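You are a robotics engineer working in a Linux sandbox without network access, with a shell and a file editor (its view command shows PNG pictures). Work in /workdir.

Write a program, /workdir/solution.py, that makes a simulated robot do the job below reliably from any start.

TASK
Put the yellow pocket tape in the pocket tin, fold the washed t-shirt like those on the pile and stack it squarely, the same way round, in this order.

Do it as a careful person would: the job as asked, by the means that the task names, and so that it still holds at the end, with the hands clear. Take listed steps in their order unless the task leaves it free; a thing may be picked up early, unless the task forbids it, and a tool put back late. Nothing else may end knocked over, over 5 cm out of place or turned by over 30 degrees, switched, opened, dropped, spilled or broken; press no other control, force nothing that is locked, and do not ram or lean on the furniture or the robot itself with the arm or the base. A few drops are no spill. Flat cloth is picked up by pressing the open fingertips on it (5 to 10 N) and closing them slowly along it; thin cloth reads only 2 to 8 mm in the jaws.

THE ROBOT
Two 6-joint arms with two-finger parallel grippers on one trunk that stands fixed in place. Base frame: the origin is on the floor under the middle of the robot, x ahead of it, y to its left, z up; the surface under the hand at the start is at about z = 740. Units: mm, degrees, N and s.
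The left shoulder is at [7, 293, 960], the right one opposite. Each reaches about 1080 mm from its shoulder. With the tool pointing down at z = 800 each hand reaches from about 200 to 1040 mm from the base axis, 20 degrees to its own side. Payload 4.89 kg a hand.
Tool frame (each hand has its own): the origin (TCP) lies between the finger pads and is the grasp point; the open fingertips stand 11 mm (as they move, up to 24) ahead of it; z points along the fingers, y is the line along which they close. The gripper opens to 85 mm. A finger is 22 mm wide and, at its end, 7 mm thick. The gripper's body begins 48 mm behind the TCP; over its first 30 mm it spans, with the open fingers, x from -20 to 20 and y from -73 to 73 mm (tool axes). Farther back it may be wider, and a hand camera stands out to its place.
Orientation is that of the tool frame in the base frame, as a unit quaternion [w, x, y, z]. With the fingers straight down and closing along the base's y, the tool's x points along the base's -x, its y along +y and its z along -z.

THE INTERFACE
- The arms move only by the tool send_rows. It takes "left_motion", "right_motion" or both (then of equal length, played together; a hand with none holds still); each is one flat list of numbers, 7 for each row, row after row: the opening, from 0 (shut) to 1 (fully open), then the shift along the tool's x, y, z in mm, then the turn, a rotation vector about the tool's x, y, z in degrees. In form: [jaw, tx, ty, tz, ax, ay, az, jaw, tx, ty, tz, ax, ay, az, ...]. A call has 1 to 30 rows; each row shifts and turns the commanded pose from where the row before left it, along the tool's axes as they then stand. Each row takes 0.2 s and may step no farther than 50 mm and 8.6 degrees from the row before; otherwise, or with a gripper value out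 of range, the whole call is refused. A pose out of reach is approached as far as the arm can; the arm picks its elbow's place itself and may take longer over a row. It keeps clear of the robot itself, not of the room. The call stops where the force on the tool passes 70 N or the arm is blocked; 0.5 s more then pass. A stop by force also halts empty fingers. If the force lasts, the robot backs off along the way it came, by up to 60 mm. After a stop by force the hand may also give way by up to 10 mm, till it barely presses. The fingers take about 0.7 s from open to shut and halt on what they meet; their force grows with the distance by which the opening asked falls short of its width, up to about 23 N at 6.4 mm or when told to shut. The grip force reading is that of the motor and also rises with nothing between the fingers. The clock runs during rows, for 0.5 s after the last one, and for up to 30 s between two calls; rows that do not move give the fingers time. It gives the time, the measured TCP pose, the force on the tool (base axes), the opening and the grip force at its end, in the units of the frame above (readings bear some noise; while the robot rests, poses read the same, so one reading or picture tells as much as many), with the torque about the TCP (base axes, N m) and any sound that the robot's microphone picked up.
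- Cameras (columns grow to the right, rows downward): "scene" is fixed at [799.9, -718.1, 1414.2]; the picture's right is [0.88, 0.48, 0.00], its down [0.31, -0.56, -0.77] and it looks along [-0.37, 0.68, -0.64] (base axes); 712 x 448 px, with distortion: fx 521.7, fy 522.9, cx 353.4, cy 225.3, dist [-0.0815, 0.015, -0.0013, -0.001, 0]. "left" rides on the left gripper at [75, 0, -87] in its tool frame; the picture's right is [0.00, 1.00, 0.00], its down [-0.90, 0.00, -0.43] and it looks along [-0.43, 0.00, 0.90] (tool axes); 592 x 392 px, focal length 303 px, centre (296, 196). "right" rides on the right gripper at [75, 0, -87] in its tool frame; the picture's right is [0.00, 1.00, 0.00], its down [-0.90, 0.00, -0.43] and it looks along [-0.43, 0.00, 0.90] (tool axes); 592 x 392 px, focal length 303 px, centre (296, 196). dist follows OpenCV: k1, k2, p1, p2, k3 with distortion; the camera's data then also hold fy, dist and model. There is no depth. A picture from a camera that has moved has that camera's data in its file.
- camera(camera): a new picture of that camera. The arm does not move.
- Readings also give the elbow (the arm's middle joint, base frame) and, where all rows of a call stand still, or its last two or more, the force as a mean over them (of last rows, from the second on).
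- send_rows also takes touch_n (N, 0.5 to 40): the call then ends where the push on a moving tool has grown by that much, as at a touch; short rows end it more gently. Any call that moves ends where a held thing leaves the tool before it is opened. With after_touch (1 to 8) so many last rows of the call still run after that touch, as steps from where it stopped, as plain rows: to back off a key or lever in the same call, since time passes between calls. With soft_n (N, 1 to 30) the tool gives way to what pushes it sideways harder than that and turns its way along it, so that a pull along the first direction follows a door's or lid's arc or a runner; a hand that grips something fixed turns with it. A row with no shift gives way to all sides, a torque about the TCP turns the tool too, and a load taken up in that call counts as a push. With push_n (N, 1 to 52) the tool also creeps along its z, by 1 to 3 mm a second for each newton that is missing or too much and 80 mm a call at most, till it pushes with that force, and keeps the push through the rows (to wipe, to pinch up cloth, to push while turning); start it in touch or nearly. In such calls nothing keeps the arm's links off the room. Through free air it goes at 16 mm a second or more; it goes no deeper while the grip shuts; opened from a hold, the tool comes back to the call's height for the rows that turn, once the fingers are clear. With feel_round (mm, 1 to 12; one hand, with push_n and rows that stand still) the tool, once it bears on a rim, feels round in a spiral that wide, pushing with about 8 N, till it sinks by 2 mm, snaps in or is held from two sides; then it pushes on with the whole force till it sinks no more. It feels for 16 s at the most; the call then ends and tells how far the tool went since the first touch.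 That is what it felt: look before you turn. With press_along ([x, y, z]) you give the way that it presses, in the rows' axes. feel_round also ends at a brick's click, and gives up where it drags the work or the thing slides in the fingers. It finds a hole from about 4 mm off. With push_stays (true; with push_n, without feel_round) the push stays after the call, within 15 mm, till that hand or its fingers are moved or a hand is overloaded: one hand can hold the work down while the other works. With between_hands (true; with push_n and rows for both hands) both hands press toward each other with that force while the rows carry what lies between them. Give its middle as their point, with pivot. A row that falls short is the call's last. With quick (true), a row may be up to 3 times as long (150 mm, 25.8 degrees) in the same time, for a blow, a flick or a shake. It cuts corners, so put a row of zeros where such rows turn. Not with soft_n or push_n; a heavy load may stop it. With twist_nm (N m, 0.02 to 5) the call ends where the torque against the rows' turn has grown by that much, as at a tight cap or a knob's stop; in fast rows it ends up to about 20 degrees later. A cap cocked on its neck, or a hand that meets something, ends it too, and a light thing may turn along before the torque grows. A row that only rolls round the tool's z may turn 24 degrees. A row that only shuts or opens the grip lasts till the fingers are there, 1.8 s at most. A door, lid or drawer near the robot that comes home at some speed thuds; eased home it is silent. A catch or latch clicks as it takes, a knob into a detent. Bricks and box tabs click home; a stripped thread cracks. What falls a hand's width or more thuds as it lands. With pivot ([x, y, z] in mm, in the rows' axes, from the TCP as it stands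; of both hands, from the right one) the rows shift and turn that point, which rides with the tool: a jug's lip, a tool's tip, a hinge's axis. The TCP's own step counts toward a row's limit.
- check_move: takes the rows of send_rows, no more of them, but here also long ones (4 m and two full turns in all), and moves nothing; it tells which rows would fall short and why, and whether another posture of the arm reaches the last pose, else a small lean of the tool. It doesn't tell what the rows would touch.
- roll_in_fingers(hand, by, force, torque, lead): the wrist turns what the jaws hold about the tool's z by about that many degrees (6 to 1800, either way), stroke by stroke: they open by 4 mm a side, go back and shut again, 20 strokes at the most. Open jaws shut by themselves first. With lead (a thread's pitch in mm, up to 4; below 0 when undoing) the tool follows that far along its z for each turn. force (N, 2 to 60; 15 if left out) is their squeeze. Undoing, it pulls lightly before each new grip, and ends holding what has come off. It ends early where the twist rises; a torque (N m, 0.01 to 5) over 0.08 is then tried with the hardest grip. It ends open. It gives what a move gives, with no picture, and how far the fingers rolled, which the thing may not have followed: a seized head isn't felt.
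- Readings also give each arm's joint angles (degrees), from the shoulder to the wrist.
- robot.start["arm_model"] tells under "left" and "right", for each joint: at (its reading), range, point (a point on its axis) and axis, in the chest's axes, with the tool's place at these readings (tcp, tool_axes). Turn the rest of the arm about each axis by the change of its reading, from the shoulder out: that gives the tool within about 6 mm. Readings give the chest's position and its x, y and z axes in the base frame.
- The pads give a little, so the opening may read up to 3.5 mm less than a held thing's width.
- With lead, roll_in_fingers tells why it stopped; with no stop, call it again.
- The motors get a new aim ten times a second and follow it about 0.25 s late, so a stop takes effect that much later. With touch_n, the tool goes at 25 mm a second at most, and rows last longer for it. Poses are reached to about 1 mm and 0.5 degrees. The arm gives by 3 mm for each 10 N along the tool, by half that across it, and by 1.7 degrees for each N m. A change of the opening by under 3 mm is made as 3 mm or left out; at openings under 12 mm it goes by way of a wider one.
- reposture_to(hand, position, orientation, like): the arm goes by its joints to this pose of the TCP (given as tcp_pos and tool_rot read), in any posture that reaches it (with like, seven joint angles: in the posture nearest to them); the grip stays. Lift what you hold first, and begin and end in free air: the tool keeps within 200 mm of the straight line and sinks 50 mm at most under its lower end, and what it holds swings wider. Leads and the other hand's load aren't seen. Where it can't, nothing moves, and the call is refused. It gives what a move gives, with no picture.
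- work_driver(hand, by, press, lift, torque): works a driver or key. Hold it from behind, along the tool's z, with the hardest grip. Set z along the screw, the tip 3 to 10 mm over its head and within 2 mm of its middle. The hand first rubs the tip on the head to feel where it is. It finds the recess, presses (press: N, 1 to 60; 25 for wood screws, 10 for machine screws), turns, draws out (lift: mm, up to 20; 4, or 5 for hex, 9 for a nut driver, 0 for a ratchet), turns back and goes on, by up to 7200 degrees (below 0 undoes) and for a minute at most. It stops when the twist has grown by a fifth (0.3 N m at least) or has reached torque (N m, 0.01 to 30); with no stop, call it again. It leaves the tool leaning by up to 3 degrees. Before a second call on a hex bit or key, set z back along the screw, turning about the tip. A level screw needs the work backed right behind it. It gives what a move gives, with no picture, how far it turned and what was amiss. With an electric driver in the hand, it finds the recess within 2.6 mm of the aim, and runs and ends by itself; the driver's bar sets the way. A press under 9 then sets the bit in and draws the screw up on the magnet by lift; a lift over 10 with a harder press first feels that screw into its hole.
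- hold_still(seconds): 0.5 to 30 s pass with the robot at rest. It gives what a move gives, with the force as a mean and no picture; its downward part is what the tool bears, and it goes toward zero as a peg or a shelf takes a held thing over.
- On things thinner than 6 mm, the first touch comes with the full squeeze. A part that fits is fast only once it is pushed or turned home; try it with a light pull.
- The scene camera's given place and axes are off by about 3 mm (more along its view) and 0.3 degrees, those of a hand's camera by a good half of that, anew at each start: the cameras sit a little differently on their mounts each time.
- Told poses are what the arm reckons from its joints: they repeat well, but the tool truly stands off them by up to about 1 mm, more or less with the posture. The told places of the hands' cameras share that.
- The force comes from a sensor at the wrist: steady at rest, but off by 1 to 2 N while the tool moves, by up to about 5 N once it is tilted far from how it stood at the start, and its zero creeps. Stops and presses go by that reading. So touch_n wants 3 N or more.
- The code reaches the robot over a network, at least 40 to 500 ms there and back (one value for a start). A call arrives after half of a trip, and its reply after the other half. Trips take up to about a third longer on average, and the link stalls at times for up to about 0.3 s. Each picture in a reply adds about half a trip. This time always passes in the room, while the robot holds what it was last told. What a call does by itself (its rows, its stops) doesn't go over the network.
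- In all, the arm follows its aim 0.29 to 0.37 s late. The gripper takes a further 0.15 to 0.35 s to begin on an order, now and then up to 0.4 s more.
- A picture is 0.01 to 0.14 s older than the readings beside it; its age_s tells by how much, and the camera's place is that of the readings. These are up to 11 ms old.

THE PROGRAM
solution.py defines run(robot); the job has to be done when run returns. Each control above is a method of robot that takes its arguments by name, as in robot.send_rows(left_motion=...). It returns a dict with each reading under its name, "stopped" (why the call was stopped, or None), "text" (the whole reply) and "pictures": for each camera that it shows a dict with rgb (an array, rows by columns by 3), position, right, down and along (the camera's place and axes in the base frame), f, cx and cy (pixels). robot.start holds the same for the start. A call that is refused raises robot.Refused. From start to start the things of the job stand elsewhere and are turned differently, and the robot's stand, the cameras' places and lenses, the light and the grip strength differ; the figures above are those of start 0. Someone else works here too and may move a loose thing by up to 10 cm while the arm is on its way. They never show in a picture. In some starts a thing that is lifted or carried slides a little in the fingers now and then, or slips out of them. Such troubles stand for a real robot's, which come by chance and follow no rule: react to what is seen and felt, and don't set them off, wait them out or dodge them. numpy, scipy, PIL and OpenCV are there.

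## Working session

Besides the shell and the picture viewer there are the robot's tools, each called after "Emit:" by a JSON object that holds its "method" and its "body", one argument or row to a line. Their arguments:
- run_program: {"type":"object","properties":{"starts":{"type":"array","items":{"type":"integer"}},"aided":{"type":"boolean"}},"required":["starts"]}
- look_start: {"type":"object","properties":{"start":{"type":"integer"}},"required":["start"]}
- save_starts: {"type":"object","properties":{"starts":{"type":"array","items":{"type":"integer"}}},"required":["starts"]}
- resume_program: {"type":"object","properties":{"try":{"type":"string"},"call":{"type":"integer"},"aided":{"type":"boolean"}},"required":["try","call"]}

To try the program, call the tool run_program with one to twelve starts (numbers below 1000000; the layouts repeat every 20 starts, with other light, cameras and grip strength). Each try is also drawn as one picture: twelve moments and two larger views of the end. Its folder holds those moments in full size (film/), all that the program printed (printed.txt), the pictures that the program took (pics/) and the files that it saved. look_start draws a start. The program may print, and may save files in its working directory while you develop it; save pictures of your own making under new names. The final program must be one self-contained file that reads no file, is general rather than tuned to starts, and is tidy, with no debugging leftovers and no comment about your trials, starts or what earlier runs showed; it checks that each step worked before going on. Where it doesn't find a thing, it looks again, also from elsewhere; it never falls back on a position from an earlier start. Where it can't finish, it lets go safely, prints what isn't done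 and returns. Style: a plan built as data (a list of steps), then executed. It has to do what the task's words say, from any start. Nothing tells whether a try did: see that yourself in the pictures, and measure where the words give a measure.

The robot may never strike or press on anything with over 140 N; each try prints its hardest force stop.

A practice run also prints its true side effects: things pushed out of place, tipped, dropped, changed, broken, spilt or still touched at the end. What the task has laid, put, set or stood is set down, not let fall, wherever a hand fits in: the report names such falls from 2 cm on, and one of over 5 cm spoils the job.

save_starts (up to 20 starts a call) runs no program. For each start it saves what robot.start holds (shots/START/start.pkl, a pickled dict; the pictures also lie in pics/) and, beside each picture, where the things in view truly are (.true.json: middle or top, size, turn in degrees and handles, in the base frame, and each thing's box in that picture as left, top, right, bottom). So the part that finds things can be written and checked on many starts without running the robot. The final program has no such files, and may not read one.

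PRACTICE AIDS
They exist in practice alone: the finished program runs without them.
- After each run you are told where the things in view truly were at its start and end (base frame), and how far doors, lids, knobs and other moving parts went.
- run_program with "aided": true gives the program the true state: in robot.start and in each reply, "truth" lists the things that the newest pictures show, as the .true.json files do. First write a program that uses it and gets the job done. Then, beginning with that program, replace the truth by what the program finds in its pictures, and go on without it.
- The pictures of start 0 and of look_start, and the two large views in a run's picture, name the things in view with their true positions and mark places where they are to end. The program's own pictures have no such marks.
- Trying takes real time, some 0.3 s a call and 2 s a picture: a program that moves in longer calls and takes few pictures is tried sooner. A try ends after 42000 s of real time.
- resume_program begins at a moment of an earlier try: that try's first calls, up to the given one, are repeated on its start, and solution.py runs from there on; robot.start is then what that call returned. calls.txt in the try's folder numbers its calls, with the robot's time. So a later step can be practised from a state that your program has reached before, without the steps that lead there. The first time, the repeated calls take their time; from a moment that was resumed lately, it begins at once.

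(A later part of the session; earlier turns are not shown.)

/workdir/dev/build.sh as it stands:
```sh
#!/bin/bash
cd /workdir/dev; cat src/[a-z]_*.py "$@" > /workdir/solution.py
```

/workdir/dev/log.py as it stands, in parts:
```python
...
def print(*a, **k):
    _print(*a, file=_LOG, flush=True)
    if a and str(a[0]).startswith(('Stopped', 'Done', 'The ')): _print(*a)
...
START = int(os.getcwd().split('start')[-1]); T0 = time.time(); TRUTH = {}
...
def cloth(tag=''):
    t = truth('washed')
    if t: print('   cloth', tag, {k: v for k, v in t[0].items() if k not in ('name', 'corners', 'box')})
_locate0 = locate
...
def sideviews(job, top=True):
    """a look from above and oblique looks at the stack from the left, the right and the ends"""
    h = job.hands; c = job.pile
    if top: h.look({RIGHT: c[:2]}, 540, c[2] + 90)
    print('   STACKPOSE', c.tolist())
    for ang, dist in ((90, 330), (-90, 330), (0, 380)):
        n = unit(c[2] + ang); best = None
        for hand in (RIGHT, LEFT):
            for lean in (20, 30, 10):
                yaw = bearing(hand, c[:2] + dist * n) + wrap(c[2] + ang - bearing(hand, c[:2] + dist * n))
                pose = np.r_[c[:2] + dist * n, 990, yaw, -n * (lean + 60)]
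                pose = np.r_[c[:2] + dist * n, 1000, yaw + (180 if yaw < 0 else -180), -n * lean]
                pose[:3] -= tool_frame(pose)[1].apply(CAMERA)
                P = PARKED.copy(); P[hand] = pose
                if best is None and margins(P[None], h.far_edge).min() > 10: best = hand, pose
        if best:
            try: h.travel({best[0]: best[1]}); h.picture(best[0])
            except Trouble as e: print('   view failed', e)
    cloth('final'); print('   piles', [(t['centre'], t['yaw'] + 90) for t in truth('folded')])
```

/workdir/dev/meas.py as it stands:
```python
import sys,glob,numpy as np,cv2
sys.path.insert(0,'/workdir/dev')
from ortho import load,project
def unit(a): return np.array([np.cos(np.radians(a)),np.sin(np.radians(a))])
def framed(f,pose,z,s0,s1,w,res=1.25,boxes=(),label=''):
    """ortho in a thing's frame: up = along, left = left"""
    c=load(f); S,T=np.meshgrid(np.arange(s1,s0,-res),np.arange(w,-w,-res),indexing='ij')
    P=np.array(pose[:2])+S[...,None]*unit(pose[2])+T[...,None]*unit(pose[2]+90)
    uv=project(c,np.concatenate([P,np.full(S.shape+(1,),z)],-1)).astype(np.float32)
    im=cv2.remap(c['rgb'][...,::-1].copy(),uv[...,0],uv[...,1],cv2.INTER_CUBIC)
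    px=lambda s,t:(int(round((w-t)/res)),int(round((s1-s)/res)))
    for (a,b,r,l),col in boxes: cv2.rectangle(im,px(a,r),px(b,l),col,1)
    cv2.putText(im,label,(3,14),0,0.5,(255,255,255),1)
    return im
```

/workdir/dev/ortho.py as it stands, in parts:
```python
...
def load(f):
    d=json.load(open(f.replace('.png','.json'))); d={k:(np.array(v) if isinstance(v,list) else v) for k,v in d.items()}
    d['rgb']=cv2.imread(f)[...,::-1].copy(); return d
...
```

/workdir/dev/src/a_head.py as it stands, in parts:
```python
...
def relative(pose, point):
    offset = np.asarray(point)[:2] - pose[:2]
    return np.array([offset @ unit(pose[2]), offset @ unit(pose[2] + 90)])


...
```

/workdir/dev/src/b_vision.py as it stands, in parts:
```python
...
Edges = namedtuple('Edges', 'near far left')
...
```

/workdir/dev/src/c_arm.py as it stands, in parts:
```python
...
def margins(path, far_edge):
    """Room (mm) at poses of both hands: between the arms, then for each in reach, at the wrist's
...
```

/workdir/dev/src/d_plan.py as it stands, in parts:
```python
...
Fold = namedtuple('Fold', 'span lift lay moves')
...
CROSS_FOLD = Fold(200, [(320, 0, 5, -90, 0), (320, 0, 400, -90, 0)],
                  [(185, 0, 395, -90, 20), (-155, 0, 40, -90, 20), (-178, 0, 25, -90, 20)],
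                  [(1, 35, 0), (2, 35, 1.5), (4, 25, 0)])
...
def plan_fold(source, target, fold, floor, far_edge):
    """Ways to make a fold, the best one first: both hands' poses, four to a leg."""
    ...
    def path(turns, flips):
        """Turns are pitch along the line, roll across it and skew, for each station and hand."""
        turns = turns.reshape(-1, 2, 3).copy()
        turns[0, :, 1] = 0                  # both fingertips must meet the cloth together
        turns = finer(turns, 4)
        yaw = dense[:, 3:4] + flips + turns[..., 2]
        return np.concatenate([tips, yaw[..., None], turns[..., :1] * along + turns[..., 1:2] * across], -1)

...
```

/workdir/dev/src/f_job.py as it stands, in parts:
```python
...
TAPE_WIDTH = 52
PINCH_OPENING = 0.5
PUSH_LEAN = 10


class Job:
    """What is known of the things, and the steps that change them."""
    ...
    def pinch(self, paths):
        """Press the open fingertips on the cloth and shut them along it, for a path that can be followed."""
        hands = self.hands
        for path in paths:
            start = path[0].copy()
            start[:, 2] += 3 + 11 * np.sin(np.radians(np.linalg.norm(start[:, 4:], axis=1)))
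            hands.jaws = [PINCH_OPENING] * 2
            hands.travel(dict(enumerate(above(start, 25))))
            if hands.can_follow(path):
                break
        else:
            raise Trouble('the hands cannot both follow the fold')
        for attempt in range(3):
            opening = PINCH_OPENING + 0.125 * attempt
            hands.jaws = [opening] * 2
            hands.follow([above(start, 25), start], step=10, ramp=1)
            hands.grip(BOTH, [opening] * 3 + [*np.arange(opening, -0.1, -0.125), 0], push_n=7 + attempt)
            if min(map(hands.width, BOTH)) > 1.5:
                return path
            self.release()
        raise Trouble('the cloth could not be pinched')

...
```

```bash
cd /workdir/runs; for k in 1 2 4 6 14 16; do echo == $k; grep -B1 -A1 -E "check_move" 013_start$k/calls.txt | tr '\n' ';'; echo;  grep -A4 "see_pile<slide" 013_start$k/log.txt | head -4 | cut -c1-50; sed -n 44,52p 013_start$k/calls.txt | tr '\n' ';'; echo; done
```

```text
== 1
22 61.0 s send_rows;23 61.2 s check_move;24 62.7 s send_rows;--;49 137.7 s send_rows;50 137.9 s check_move;51 139.4 s send_rows;
128.5 (1562) _follow<travel<look<find<see_pile<sli
   found pile [ 469.  -404.5  -15.4] [([467.0, -40
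137.7 (1584) _follow<travel<pinch<fold<fold_onto_p
   CHECK [ 23.4  18.1  24.5  66.  250.1 102.8  24.
44 115.4 s send_rows;45 120.1 s send_rows;46 122.2 s send_rows;47 128.5 s send_rows;48 128.7 s camera;49 137.7 s send_rows;50 137.9 s check_move;51 139.4 s send_rows;52 143.1 s send_rows;
== 2
22 77.6 s send_rows;23 77.8 s check_move;24 79.2 s send_rows;--;49 153.6 s send_rows;50 153.8 s check_move;51 155.2 s send_rows;
143.4 (1622) _follow<travel<look<find<see_pile<sli
   found pile [ 503.3 -443.2    1. ] [([505.0, -44
153.6 (1653) _follow<travel<pinch<fold<fold_onto_p
   CHECK [ 17.8  22.3  58.6 101.3 250.1 119.7  36.
44 133.6 s send_rows;45 138.5 s send_rows;46 140.5 s send_rows;47 143.4 s send_rows;48 143.5 s camera;49 153.6 s send_rows;50 153.8 s check_move;51 155.2 s send_rows;52 159.1 s send_rows;
== 4
22 71.5 s send_rows;23 71.7 s check_move;24 72.9 s send_rows;--;49 144.4 s send_rows;50 144.4 s check_move;51 145.6 s send_rows;
132.7 (1587) _follow<travel<look<find<see_pile<sli
   found pile [ 490.6 -492.7    2.2] [([492.0, -49
144.4 (1621) _follow<travel<pinch<fold<fold_onto_p
   CHECK [ 15.6  24.1 284.3 396.1 250.1 124.9  87.
44 123.6 s send_rows;45 128.2 s send_rows;46 130.0 s send_rows;47 132.7 s send_rows;48 132.7 s camera;49 144.4 s send_rows;50 144.4 s check_move;51 145.6 s send_rows;52 154.1 s send_rows;
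== 6
22 56.2 s send_rows;23 56.3 s check_move;24 57.6 s send_rows;--;49 132.2 s send_rows;50 132.2 s check_move;51 133.5 s send_rows;
123.8 (1585) _follow<travel<look<find<see_pile<sli
   found pile [ 507.9 -414.7   -3.7] [([508.0, -41
132.2 (1608) _follow<travel<pinch<fold<fold_onto_p
   CHECK [ 21.7  19.6  79.4 119.7 250.3 115.4  25.
44 110.8 s send_rows;45 115.8 s send_rows;46 117.7 s send_rows;47 123.8 s send_rows;48 123.8 s camera;49 132.2 s send_rows;50 132.2 s check_move;51 133.5 s send_rows;52 142.2 s send_rows;
== 14
22 57.9 s send_rows;23 58.0 s check_move;24 59.4 s send_rows;--;49 130.9 s send_rows;50 130.9 s check_move;51 132.3 s send_rows;
120.4 (1456) _follow<travel<look<find<see_pile<sli
   found pile [ 508.  -442.2    6. ] [([506.0, -44
130.9 (1491) _follow<travel<pinch<fold<fold_onto_p
   CHECK [ 24.3  24.9 206.5 380.1 250.1 109.9  85.
44 111.0 s send_rows;45 115.6 s send_rows;46 117.5 s send_rows;47 120.4 s send_rows;48 120.5 s camera;49 130.9 s send_rows;50 130.9 s check_move;51 132.3 s send_rows;52 137.5 s send_rows;
== 16
22 58.5 s send_rows;23 58.6 s check_move;24 59.9 s send_rows;--;50 133.9 s send_rows;51 134.0 s check_move;52 135.5 s send_rows;
122.1 (1511) _follow<travel<look<find<see_pile<sli
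   found pile [ 543.8 -394.2   -4.7] [([542.0, -39
129.8 (1530) _follow<travel<pinch<fold<fold_onto_p
133.9 (1538) _follow<travel<pinch<fold<fold_onto_p
44 110.0 s send_rows;45 114.1 s send_rows;46 116.0 s send_rows;47 122.1 s send_rows;48 122.2 s camera;49 129.8 s send_rows;50 133.9 s send_rows;51 134.0 s check_move;52 135.5 s send_rows;
```

```bash
cd /workdir/dev; cat > st013.py <<'EOF'
STATE = {1: ([767.4, 442.6, -85.], [469., -404.5, -15.4], 995), 2: ([874.4, 444.5, -90.4], [503.3, -443.2, 1.], 1045),
         4: ([357., -88.7, -14.2], [490.6, -492.7, 2.2], 1095), 6: ([833.9, 461.9, -89.8], [507.9, -414.7, -3.7], 1045),
         14: ([392.6, 95.8, -29.9], [508., -442.2, 6.], 1100), 16: ([903.8, 459.7, -99.], [543.8, -394.2, -4.7], 1095)}
EOF
cat > t4.py <<'EOF'
import sys,time
exec(''.join(open(f'/workdir/dev/src/{f}.py').read() for f in ('a_head','b_vision','c_arm','d_plan')))
from st013 import STATE
np.set_printoptions(linewidth=200,suppress=True,precision=0)
for k in map(int,sys.argv[1:]):
    strip,pile,far=STATE[k]
    for span in (80,110,140):
        P=plan_fold(np.array(strip),np.array(pile),CROSS_FOLD._replace(span=span),800,far)[0]
        M=margins(P,far); i,j=np.unravel_index(M.argmin(),M.shape)
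        al=unit(np.array([strip[2]]*2+[pile[2]]*3)-90)[:,None]; ac=unit(np.array([strip[2]]*2+[pile[2]]*3))[:,None]
        print(k,span,'min %.0f (row %d col %d) gap %.0f'%(M.min(),i,j,M[:,0].min()),'yaw',P[0,:,3],'pitch',(P[::4,:,4:]*al).sum(-1).round().astype(int).tolist(),'roll',(P[::4,:,4:]*ac).sum(-1).round().astype(int).tolist(),flush=True)
EOF
export OMP_NUM_THREADS=1 OPENBLAS_NUM_THREADS=1; (python t4.py 1 2 4 > o0.txt 2>&1 & python t4.py 6 14 16 > o1.txt 2>&1; wait); cat o0.txt o1.txt
```

```text
1 80 min 15 (row 16 col 0) gap 15 yaw [-173.    3.] pitch [[16, -32], [4, -26], [41, -5], [21, -12], [22, -7]] roll [[0, 0], [33, -21], [42, 1], [13, -9], [10, -9]]
1 110 min 14 (row 16 col 0) gap 14 yaw [-173.    2.] pitch [[12, -24], [0, -16], [33, 2], [9, -6], [9, -3]] roll [[0, 0], [29, -26], [44, 7], [14, -9], [11, -8]]
1 140 min 23 (row 12 col 0) gap 23 yaw [-174.    5.] pitch [[9, -15], [6, -3], [33, -2], [17, -1], [17, 3]] roll [[0, 0], [51, -24], [40, 0], [17, 0], [15, -6]]
2 80 min 1 (row 1 col 0) gap 1 yaw [-164.   14.] pitch [[0, -33], [-8, -44], [52, -3], [8, -38], [3, -37]] roll [[0, 0], [50, -28], [30, -2], [2, -6], [-21, -4]]
2 110 min 6 (row 16 col 0) gap 6 yaw [-174.    3.] pitch [[-3, -34], [-12, -38], [45, 8], [9, -21], [7, -21]] roll [[0, 0], [45, -10], [33, 7], [4, 1], [-1, -4]]
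2 140 min 21 (row 16 col 0) gap 21 yaw [-174.   -0.] pitch [[-7, -30], [-19, -30], [38, 4], [4, -19], [7, -10]] roll [[0, 0], [33, -8], [37, 7], [0, -9], [3, -13]]
4 80 min 11 (row 8 col 1) gap 20 yaw [-107.   76.] pitch [[21, -28], [40, -2], [56, 6], [16, -36], [10, -36]] roll [[0, 0], [25, -19], [35, 7], [-4, -6], [-12, -4]]
4 110 min 18 (row 8 col 1) gap 19 yaw [-104.   76.] pitch [[19, -18], [10, -14], [55, 2], [17, -13], [7, -18]] roll [[0, 0], [7, -24], [33, 8], [-13, 2], [-17, -1]]
4 140 min 17 (row 16 col 0) gap 17 yaw [-106. -108.] pitch [[30, 0], [20, -5], [50, 2], [31, 3], [28, 5]] roll [[0, 0], [8, -10], [35, 1], [-2, 1], [-6, -4]]
6 80 min 8 (row 1 col 0) gap 8 yaw [-169.    9.] pitch [[9, -34], [-3, -30], [44, -2], [13, -25], [18, -19]] roll [[0, 0], [43, -31], [38, 0], [14, -7], [9, -12]]
6 110 min 20 (row 1 col 0) gap 20 yaw [-173.    1.] pitch [[5, -30], [-8, -33], [41, 3], [6, -13], [10, -9]] roll [[0, 0], [36, -13], [36, 7], [15, -8], [12, -10]]
6 140 min 18 (row 5 col 1) gap 23 yaw [-173.    1.] pitch [[2, -21], [-14, -33], [35, 10], [14, -10], [9, -1]] roll [[0, 0], [26, 4], [37, 28], [13, -1], [13, -8]]
14 80 min 23 (row 3 col 0) gap 23 yaw [-120.   62.] pitch [[24, -25], [-15, -30], [51, 4], [32, -15], [16, -32]] roll [[0, 0], [44, -52], [23, -3], [5, -1], [-2, -8]]
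14 110 min 20 (row 16 col 0) gap 20 yaw [-120.   60.] pitch [[15, -23], [12, -10], [44, 3], [16, -20], [18, -16]] roll [[0, 0], [15, -17], [28, 7], [5, 0], [0, -6]]
14 140 min 23 (row 14 col 0) gap 23 yaw [-120.   60.] pitch [[13, -11], [11, -15], [41, 15], [14, -9], [13, -8]] roll [[0, 0], [1, -3], [26, 9], [7, 0], [2, -9]]
16 80 min -3 (row 1 col 0) gap -3 yaw [-173.    6.] pitch [[4, -33], [-10, -20], [51, -2], [13, -28], [15, -25]] roll [[0, 0], [59, -47], [35, 8], [22, 2], [18, -1]]
16 110 min 11 (row 1 col 0) gap 11 yaw [-174.   -6.] pitch [[1, -31], [-14, -25], [51, 6], [5, -25], [5, -27]] roll [[0, 0], [52, -24], [31, 11], [23, 7], [14, 3]]
16 140 min 22 (row 0 col 0) gap 22 yaw [-9. -8.] pitch [[-3, -31], [-17, -60], [24, -41], [1, -31], [8, -31]] roll [[0, 0], [47, -2], [55, 12], [17, 20], [13, 18]]
```

```bash
cd /workdir/dev; python - <<'EOF'
def sub(f,a,b):
    s=open(f).read(); assert s.count(a)==1,(f,a,s.count(a)); open(f,'w').write(s.replace(a,b))
sub('src/f_job.py','push_n=7 + attempt','push_n=PINCH_FORCE + attempt')
sub('src/f_job.py','PINCH_OPENING = 0.5\n','PINCH_OPENING = 0.5\nPINCH_FORCE = 7\n')
sub('src/f_job.py','opening = PINCH_OPENING + 0.125 * attempt','opening = min(1, PINCH_OPENING + 0.125 * attempt)')
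sub('log.py',"""    if t: print('   cloth', tag, {k: v for k, v in t[0].items() if k not in ('name', 'corners', 'box')})""",
"""    if t:
        t = t[0]; P = np.array(t['own_corners'] + [t['neck']]); TRUTH['cloth'] = P
        print('   cloth', tag, 'top', t['top_z'], 'hem gap %.0f' % np.linalg.norm(P[0] - P[1]), P.astype(int).tolist(), 'open', t['lies_open'])""")
sub('log.py',"    cloth('final');","    cloth('final'); print('   INPILE', [np.r_[relative(c, p), p[2]].round().astype(int).tolist() for p in TRUTH['cloth']]);")
sub('log.py',"for ang, dist in ((90, 330), (-90, 330), (0, 380)):","for ang, dist in ((90, 330), (-90, 330)):")
EOF
cat st013.py - > x4.py <<'EOF'
DEV_PICS = 1
span, PINCH_OPENING, PINCH_FORCE = {1: (110, .7, 8), 2: (140, .5, 7), 6: (110, .9, 8), 14: (80, .7, 10), 16: (140, .7, 7), 4: (110, .6, 10)}[START]
extra = (PINCH_OPENING * 85 - 42) / 2
CROSS_FOLD = CROSS_FOLD._replace(span=span, lay=[(185, 0, 395 - extra, -90, 10), (-155 + extra, 0, 40, -90, 10), (-178 + extra, 0, 25, -90, 10)])
def restore(job):
    strip, pile, far = STATE[START]; job.strip = np.array(strip); job.pile = np.array(pile); job.edges = Edges(200, far, 500); job.hands.far_edge = far
PLAN = [('restore', restore), ('fold', Job.fold_onto_pile), ('park', Job.finish), ('views', sideviews)]
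EOF
./build.sh log.py x4.py
```

```text
(no output)
```

Emit:
{"method": "resume_program", "body": {
  "try": "013_start1",
  "call": 47,
  "aided": true
}}

```text
start 1: the program ran to its end; ended at 142 s after 4 calls; force stops 0; side effects: wj crew pile was pushed out of place; picture: runs/014_start1/film.png
truly, at the start (base frame, mm): yellow pocket tape middle [288.0, 157.0, 753.0], turned -133.0 degrees; pocket tin top [535.0, 206.0, 743.0], turned -91.0 degrees; washed orange crew t-shirt middle [605.0, -190.0, 742.0], its own corners (two of the hem, then the upper outer ends) [[238.0, 59.0, 742.0], [238.0, -439.0, 742.0], [787.0, -552.0, 741.0], [787.0, 172.0, 741.0]], the middle of its top edge [918.0, -190.0, 742.0], 100% lying open; pocket tin middle [535.0, 206.0, 754.0], turned -1.0 degrees
truly, at the end (base frame, mm): yellow pocket tape middle [537.0, 208.0, 757.0], turned 179.0 degrees; pocket tin top [535.0, 206.0, 743.0], turned -91.0 degrees; washed orange crew t-shirt middle [800.0, 71.0, 747.0], its own corners (two of the hem, then the upper outer ends) [[812.0, 440.0, 742.0], [737.0, 430.0, 742.0], [883.0, -96.0, 741.0], [759.0, -109.0, 753.0]], the middle of its top edge [825.0, -233.0, 742.0], 51% lying open; pocket tin middle [535.0, 206.0, 754.0], turned -1.0 degrees
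Stopped: -0.05 is not a number from 0 to 1
```

Emit:
{"method": "resume_program", "body": {
  "try": "013_start14",
  "call": 47,
  "aided": true
}}

```text
start 14: the program ran to its end; ended at 133 s after 4 calls; force stops 0; side effects: wj crew pile was pushed out of place; picture: runs/015_start14/film.png
truly, at the start (base frame, mm): yellow pocket tape middle [480.0, 58.0, 753.0], turned -176.0 degrees; pocket tin top [663.0, 204.0, 743.0], turned -120.0 degrees; washed orange crew t-shirt middle [705.0, -240.0, 742.0], its own corners (two of the hem, then the upper outer ends) [[338.0, 9.0, 742.0], [338.0, -489.0, 742.0], [888.0, -602.0, 741.0], [887.0, 122.0, 741.0]], the middle of its top edge [1019.0, -240.0, 742.0], 100% lying open; pocket tin middle [663.0, 204.0, 754.0], turned -30.0 degrees
truly, at the end (base frame, mm): yellow pocket tape middle [661.0, 202.0, 757.0], turned -120.0 degrees; pocket tin top [663.0, 204.0, 743.0], turned -120.0 degrees; washed orange crew t-shirt middle [722.0, -92.0, 747.0], its own corners (two of the hem, then the upper outer ends) [[418.0, 114.0, 742.0], [400.0, 73.0, 742.0], [923.0, -97.0, 741.0], [826.0, -268.0, 748.0]], the middle of its top edge [989.0, -244.0, 742.0], 47% lying open; pocket tin middle [663.0, 204.0, 754.0], turned -30.0 degrees; folded orange crew t-shirt middle [506.0, -442.0, 789.0], turned -85.0 degrees; folded orange crew t-shirt middle [514.0, -439.0, 769.0], turned -83.0 degrees; folded orange crew t-shirt middle [519.0, -443.0, 749.0], turned -85.0 degrees
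Stopped: -0.05 is not a number from 0 to 1
```

```bash
ls -la --time-style=full-iso /workdir/runs | tail -4
```

```text
drwxr-xr-x  4 agent agent 4096 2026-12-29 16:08:00.588792472 +0000 013_start4
drwxr-xr-x  4 agent agent 4096 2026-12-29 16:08:27.036791284 +0000 013_start6
drwxr-xr-x  3 agent agent 4096 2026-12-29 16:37:18.788713513 +0000 014_start1
drwxr-xr-x  3 agent agent 4096 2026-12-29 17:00:45.200650353 +0000 015_start14
```

```bash
cd /workdir/dev; python - <<'EOF'
def sub(f,a,b):
    s=open(f).read(); assert s.count(a)==1,(f,a,s.count(a)); open(f,'w').write(s.replace(a,b))
sub('src/f_job.py','[*np.arange(opening, -0.1, -0.125), 0]','[*np.arange(opening, 0.05, -0.125), 0, 0]')
EOF
./build.sh log.py x4.py; grep -n "np.arange(opening" ../solution.py
```

```text
760:            hands.grip(BOTH, [opening] * 3 + [*np.arange(opening, 0.05, -0.125), 0, 0], push_n=PINCH_FORCE + attempt)
```

Emit:
{"method": "resume_program", "body": {
  "try": "013_start1",
  "call": 47,
  "aided": true
}}

```text
start 1: the program ran to its end; ended at 195 s after 20 calls; force stops 0; side effects: wj crew pile was pushed out of place; picture: runs/016_start1/film.png
truly, at the start (base frame, mm): yellow pocket tape middle [288.0, 157.0, 753.0], turned -133.0 degrees; pocket tin top [535.0, 206.0, 743.0], turned -91.0 degrees; washed orange crew t-shirt middle [605.0, -190.0, 742.0], its own corners (two of the hem, then the upper outer ends) [[238.0, 59.0, 742.0], [238.0, -439.0, 742.0], [787.0, -552.0, 741.0], [787.0, 172.0, 741.0]], the middle of its top edge [918.0, -190.0, 742.0], 100% lying open; pocket tin middle [535.0, 206.0, 754.0], turned -1.0 degrees
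truly, at the end (base frame, mm): yellow pocket tape middle [537.0, 208.0, 757.0], turned 179.0 degrees; pocket tin top [535.0, 206.0, 743.0], turned -91.0 degrees; washed orange crew t-shirt middle [443.0, -411.0, 814.0], its own corners (two of the hem, then the upper outer ends) [[569.0, -405.0, 805.0], [530.0, -493.0, 805.0], [529.0, -438.0, 802.0], [513.0, -483.0, 824.0]], the middle of its top edge [619.0, -470.0, 800.0], 29% lying open; folded orange crew t-shirt middle [467.0, -404.0, 789.0], turned -106.0 degrees; folded orange crew t-shirt middle [474.0, -410.0, 769.0], turned -105.0 degrees; folded orange crew t-shirt middle [479.0, -409.0, 749.0], turned -107.0 degrees; pocket tin middle [535.0, 206.0, 754.0], turned -1.0 degrees
Done.
```

Emit:
{"method": "resume_program", "body": {
  "try": "013_start14",
  "call": 47,
  "aided": true
}}

```text
start 14: the program ran to its end; ended at 175 s after 20 calls; force stops 0; side effects: wj crew pile was pushed out of place; picture: runs/017_start14/film.png
truly, at the start (base frame, mm): yellow pocket tape middle [480.0, 58.0, 753.0], turned -176.0 degrees; pocket tin top [663.0, 204.0, 743.0], turned -120.0 degrees; washed orange crew t-shirt middle [705.0, -240.0, 742.0], its own corners (two of the hem, then the upper outer ends) [[338.0, 9.0, 742.0], [338.0, -489.0, 742.0], [888.0, -602.0, 741.0], [887.0, 122.0, 741.0]], the middle of its top edge [1019.0, -240.0, 742.0], 100% lying open; pocket tin middle [663.0, 204.0, 754.0], turned -30.0 degrees
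truly, at the end (base frame, mm): yellow pocket tape middle [661.0, 202.0, 757.0], turned -120.0 degrees; pocket tin top [663.0, 204.0, 743.0], turned -120.0 degrees; washed orange crew t-shirt middle [484.0, -456.0, 815.0], its own corners (two of the hem, then the upper outer ends) [[569.0, -438.0, 801.0], [596.0, -461.0, 802.0], [582.0, -420.0, 806.0], [574.0, -522.0, 825.0]], the middle of its top edge [664.0, -459.0, 810.0], 24% lying open; folded orange crew t-shirt middle [505.0, -442.0, 789.0], turned -85.0 degrees; folded orange crew t-shirt middle [514.0, -439.0, 769.0], turned -83.0 degrees; folded orange crew t-shirt middle [519.0, -443.0, 749.0], turned -85.0 degrees; pocket tin middle [663.0, 204.0, 754.0], turned -30.0 degrees
Done.
```

```bash
cd /workdir/runs; ls -d 01[4-9]*; for d in $(ls -d 01[6-9]*); do echo == $d; grep -E "CHECK|cloth|!!|grip<pinch|INPILE|Stopped" $d/log.txt | cut -c1-200; done
```

```text
014_start1
015_start14
016_start1
017_start14
== 016_start1
   CHECK [ 20.6  24.9  24.5  95.2 250.1 102.5  51.1 180.4 287.6  43.7 106.2] every row is in reach
149.9 ( 431) grip<pinch<fold<fold_onto_pile           | [ 848  127  745 -173  -12   -2] F[-1 -3  8] w8.6 | [746 120 748   4  24   2] F[-1  0  9] w8.2 
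   cloth  top 1154.0 hem gap 89 [[844, 131, 838], [757, 148, 843], [814, 144, 872], [749, 103, 897], [808, 103, 789]] open 0.08
   cloth  top 1208.0 hem gap 98 [[638, -422, 884], [617, -517, 892], [613, -457, 917], [647, -517, 951], [649, -470, 845]] open 0.08
   cloth  top 851.0 hem gap 96 [[568, -405, 806], [530, -493, 806], [529, -438, 803], [512, -483, 824], [619, -470, 800]] open 0.28
   cloth final top 841.0 hem gap 96 [[569, -405, 805], [530, -493, 805], [529, -438, 802], [513, -483, 824], [619, -470, 800]] open 0.29
   INPILE [[97, 26, 805], [82, -69, 805], [67, -16, 802], [63, -64, 824], [162, -23, 800]]
== 017_start14
   CHECK [ 23.6  24.9 208.1 391.8 250.5 123.9 100.8  46.1 399.2 112.5 140. ] every row is in reach
136.9 ( 224) grip<pinch<fold<fold_onto_pile           | [ 688  -32  748 -120  -11  -19] F[-1  1 11] w8.5 | [653 -94 748  60  14  24] F[ 0 -2 10] w7.5 
   cloth  top 1157.0 hem gap 22 [[646, -41, 845], [651, -62, 843], [680, -34, 878], [640, -146, 907], [705, -93, 796]] open 0.07
   cloth  top 1209.0 hem gap 37 [[652, -427, 900], [677, -453, 893], [681, -403, 925], [712, -506, 961], [727, -438, 854]] open 0.07
   cloth  top 852.0 hem gap 35 [[569, -438, 801], [596, -461, 802], [581, -420, 806], [574, -522, 825], [663, -460, 811]] open 0.23
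   cloth final top 852.0 hem gap 35 [[569, -438, 801], [596, -461, 802], [582, -420, 806], [574, -522, 825], [664, -459, 810]] open 0.24
   INPILE [[61, -2, 801], [86, -28, 802], [76, 14, 806], [57, -86, 825], [153, -33, 810]]
```

```bash
cd /workdir/dev; cat > pk.py <<'EOF'
"""packet views of runs: ortho from above in the pile frame + raw side views"""
import sys,glob,re,json,os,numpy as np,cv2
sys.path.insert(0,'/workdir/dev')
from meas import framed
rows=[]
for run in sys.argv[1:]:
    d=f'/workdir/runs/{run}'; log=open(d+'/log.txt').read()
    m=re.search(r'STACKPOSE (\[.*\])',log)
    if not m: continue
    pose=eval(m.group(1)); fs=sorted(glob.glob(d+'/pics/*t.png')); top=None
    for i,f in enumerate(fs):
        c=json.load(open(f[:-4]+'.json'))
        if c['position'][2]>1250 and np.hypot(c['position'][0]-pose[0],c['position'][1]-pose[1])<4: top=i
    ims=[framed(fs[top],pose,812,-230,230,200,1.25,[((-186,186,-143,143),(0,255,0))],run)]
    for f in fs[top+1:top+3]:
        im=cv2.imread(f)[60:392,60:532]; ims.append(cv2.resize(im,(523,368)))
    while len(ims)<3: ims.append(np.zeros((368,523,3),np.uint8))
    rows.append(np.hstack(ims))
cv2.imwrite('/workdir/dev/a.png',np.vstack(rows))
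EOF
python pk.py 016_start1 017_start14 013_start1 013_start14
```

```text
(no output)
```

View /workdir/dev/a.png

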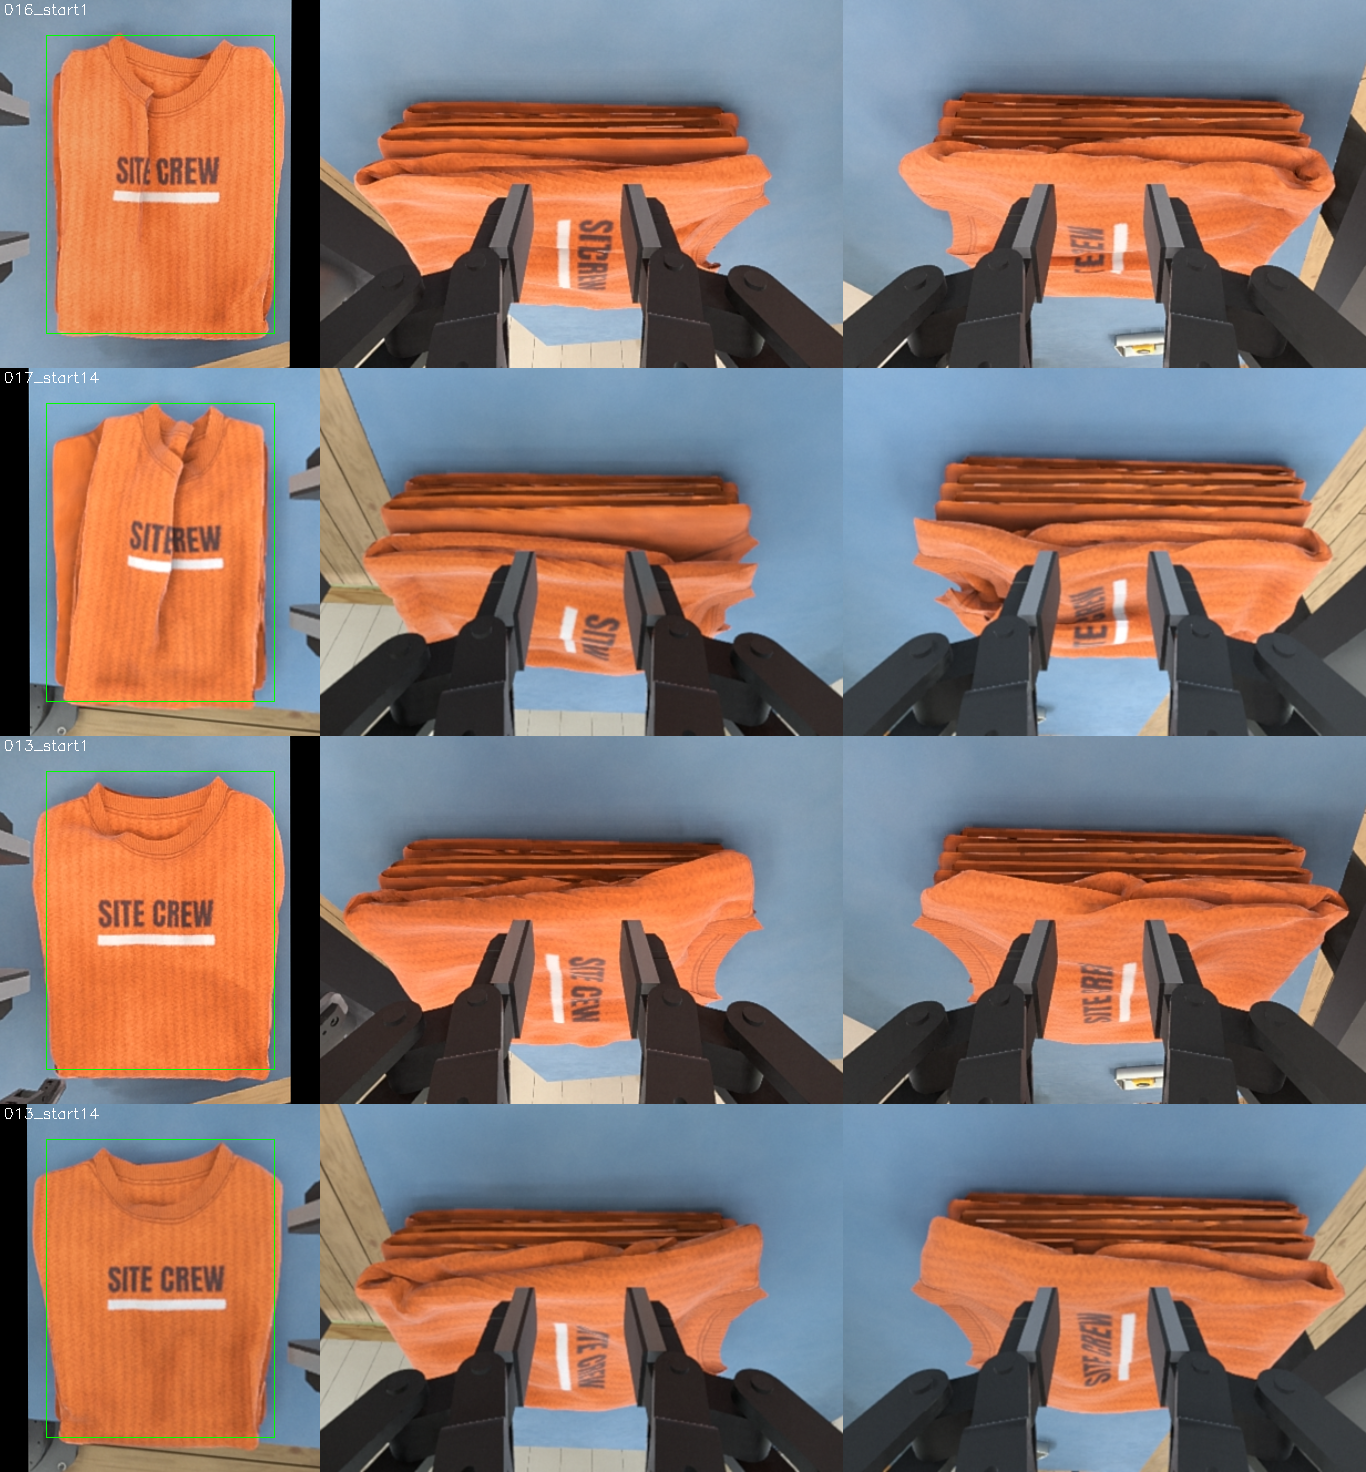

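```bash
cd /workdir/dev; cat > t5.py <<'EOF'
import sys,time
exec(''.join(open(f'/workdir/dev/src/{f}.py').read() for f in ('a_head','b_vision','c_arm','d_plan')))
np.set_printoptions(linewidth=200,suppress=True,precision=0)
def mk(side,turn):
    lay=[(-20,side*n,z,turn,0) for n,z in ((78,513),(-189,240),(-129,233),(94,22),(119,16))]
    return Fold(275,[(-20,side*133,2,turn,0),(-20,side*133,513,turn,0)],lay,None)
side=int(sys.argv[1])
for turn in (0,180):
  for x in (440,520):
    for y in (-350,-250,-150,-50,50):
        f=mk(side,turn); src=np.array([800,-side*133+(60 if turn else -60),0.]); 
        P=plan_fold(src,np.array([x,y,-5.]),f,800,1040)[0]
        M=margins(P,1040); i,j=np.unravel_index(M.argmin(),M.shape)
        print('side',side,'turn',turn,x,y,'min %.0f (row %d col %d) lay %.0f'%(M.min(),i,j,M[8:].min()),'lean',np.linalg.norm(P[::4,:,4:],axis=-1).round().astype(int).tolist(),flush=True)
EOF
export OMP_NUM_THREADS=1 OPENBLAS_NUM_THREADS=1; (timeout 550 python t5.py 1 > o0.txt 2>&1 & timeout 550 python t5.py -1 > o1.txt 2>&1; wait); cat o0.txt o1.txt
```

```text
side 1 turn 0 440 -350 min 25 (row 13 col 0) lay 25 lean [[0, 8], [13, 43], [17, 5], [32, 10], [17, 3], [1, 7], [0, 7]]
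side 1 turn 0 440 -250 min 25 (row 12 col 0) lay 25 lean [[0, 8], [17, 42], [11, 6], [10, 1], [4, 4], [0, 8], [0, 8]]
side 1 turn 0 440 -150 min 24 (row 11 col 0) lay 24 lean [[1, 8], [14, 43], [6, 17], [3, 10], [1, 8], [1, 8], [1, 8]]
side 1 turn 0 440 -50 min 25 (row 4 col 6) lay 37 lean [[1, 8], [14, 42], [7, 18], [3, 9], [1, 7], [1, 8], [1, 8]]
side 1 turn 0 440 50 min 25 (row 4 col 6) lay 43 lean [[1, 8], [12, 43], [6, 23], [3, 14], [1, 10], [1, 8], [1, 8]]
side 1 turn 0 520 -350 min 25 (row 4 col 1) lay 25 lean [[1, 8], [12, 43], [20, 11], [33, 5], [20, 3], [1, 7], [1, 8]]
side 1 turn 0 520 -250 min 25 (row 4 col 6) lay 25 lean [[1, 8], [13, 43], [12, 17], [13, 9], [3, 6], [1, 8], [0, 8]]
side 1 turn 0 520 -150 min 25 (row 4 col 6) lay 25 lean [[0, 8], [13, 43], [6, 21], [4, 11], [1, 8], [0, 8], [0, 8]]
side 1 turn 0 520 -50 min 25 (row 4 col 6) lay 31 lean [[0, 8], [14, 42], [7, 20], [3, 11], [1, 8], [0, 8], [0, 8]]
side 1 turn 0 520 50 min 25 (row 4 col 6) lay 25 lean [[0, 8], [16, 42], [7, 27], [3, 14], [1, 8], [0, 7], [0, 7]]
side 1 turn 180 440 -350 min 16 (row 12 col 1) lay 16 lean [[8, 1], [43, 12], [37, 3], [59, 6], [46, 5], [8, 1], [8, 1]]
side 1 turn 180 440 -250 min 25 (row 4 col 1) lay 25 lean [[8, 1], [43, 13], [25, 6], [34, 2], [24, 1], [8, 1], [8, 1]]
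side 1 turn 180 440 -150 min 25 (row 4 col 1) lay 25 lean [[8, 0], [44, 18], [18, 11], [17, 5], [10, 2], [7, 1], [7, 1]]
side 1 turn 180 440 -50 min 25 (row 4 col 1) lay 32 lean [[8, 1], [42, 15], [19, 7], [10, 4], [6, 1], [8, 1], [8, 1]]
side 1 turn 180 440 50 min 25 (row 4 col 1) lay 29 lean [[8, 1], [43, 12], [23, 6], [14, 3], [10, 1], [8, 1], [8, 1]]
side 1 turn 180 520 -350 min -14 (row 12 col 1) lay -14 lean [[8, 0], [43, 12], [46, 0], [65, 0], [56, 0], [3, 0], [2, 0]]
side 1 turn 180 520 -250 min 25 (row 4 col 0) lay 25 lean [[8, 1], [43, 14], [35, 6], [44, 2], [31, 1], [8, 0], [8, 0]]
side 1 turn 180 520 -150 min 25 (row 4 col 1) lay 25 lean [[8, 0], [43, 12], [24, 3], [30, 0], [15, 0], [7, 0], [7, 0]]
side 1 turn 180 520 -50 min 25 (row 4 col 1) lay 28 lean [[8, 1], [42, 14], [21, 7], [11, 3], [7, 1], [8, 1], [8, 1]]
side 1 turn 180 520 50 min 25 (row 4 col 1) lay 25 lean [[8, 0], [43, 13], [26, 7], [16, 2], [10, 1], [8, 0], [8, 0]]
side -1 turn 0 440 -350 min 17 (row 24 col 0) lay 17 lean [[1, 7], [25, 41], [41, 7], [2, 1], [1, 1], [10, 1], [11, 3]]
side -1 turn 0 440 -250 min 25 (row 24 col 0) lay 25 lean [[1, 8], [18, 43], [24, 17], [10, 10], [3, 7], [1, 6], [4, 4]]
side -1 turn 0 440 -150 min 25 (row 4 col 6) lay 25 lean [[1, 8], [15, 43], [14, 20], [7, 12], [3, 9], [1, 8], [1, 8]]
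side -1 turn 0 440 -50 min 25 (row 4 col 6) lay 31 lean [[0, 8], [19, 42], [10, 4], [4, 3], [2, 4], [0, 7], [0, 7]]
side -1 turn 0 440 50 min 25 (row 4 col 6) lay 25 lean [[0, 8], [12, 43], [3, 25], [12, 17], [5, 13], [0, 8], [0, 8]]
side -1 turn 0 520 -350 min 25 (row 24 col 1) lay 25 lean [[2, 8], [13, 43], [42, 20], [20, 12], [8, 8], [2, 7], [6, 8]]
side -1 turn 0 520 -250 min 24 (row 19 col 0) lay 24 lean [[0, 8], [14, 43], [28, 17], [13, 9], [6, 7], [0, 7], [0, 7]]
side -1 turn 0 520 -150 min 25 (row 4 col 6) lay 25 lean [[0, 8], [14, 43], [17, 8], [9, 3], [4, 4], [0, 8], [0, 8]]
side -1 turn 0 520 -50 min 25 (row 4 col 6) lay 25 lean [[0, 8], [13, 43], [6, 6], [3, 7], [1, 7], [0, 8], [0, 8]]
side -1 turn 0 520 50 min 25 (row 4 col 6) lay 25 lean [[0, 8], [16, 42], [8, 16], [4, 10], [1, 4], [0, 7], [0, 8]]
side -1 turn 180 440 -350 min 22 (row 8 col 1) lay 22 lean [[9, 0], [43, 13], [62, 1], [6, 0], [3, 1], [25, 11], [31, 8]]
side -1 turn 180 440 -250 min 25 (row 22 col 9) lay 25 lean [[8, 1], [42, 19], [45, 9], [24, 2], [13, 1], [8, 7], [11, 11]]
side -1 turn 180 440 -150 min 25 (row 4 col 1) lay 25 lean [[8, 0], [44, 14], [31, 6], [17, 2], [11, 0], [8, 1], [7, 1]]
side -1 turn 180 440 -50 min 25 (row 4 col 1) lay 36 lean [[8, 1], [42, 14], [22, 7], [13, 3], [8, 1], [8, 1], [8, 1]]
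side -1 turn 180 440 50 min 24 (row 11 col 0) lay 24 lean [[8, 1], [43, 14], [16, 7], [9, 4], [8, 1], [8, 0], [8, 0]]
side -1 turn 180 520 -350 min 5 (row 8 col 1) lay 5 lean [[12, 3], [43, 12], [70, 0], [6, 0], [10, 0], [36, 1], [41, 1]]
side -1 turn 180 520 -250 min 25 (row 24 col 1) lay 25 lean [[12, 2], [43, 14], [54, 7], [30, 3], [20, 1], [17, 2], [21, 2]]
side -1 turn 180 520 -150 min 25 (row 4 col 1) lay 25 lean [[8, 0], [43, 13], [39, 6], [20, 3], [12, 1], [8, 1], [7, 0]]
side -1 turn 180 520 -50 min 25 (row 4 col 1) lay 25 lean [[8, 0], [43, 13], [27, 6], [15, 4], [11, 1], [8, 0], [8, 0]]
side -1 turn 180 520 50 min 25 (row 4 col 1) lay 26 lean [[8, 1], [42, 14], [22, 7], [12, 3], [8, 1], [8, 1], [8, 1]]
```

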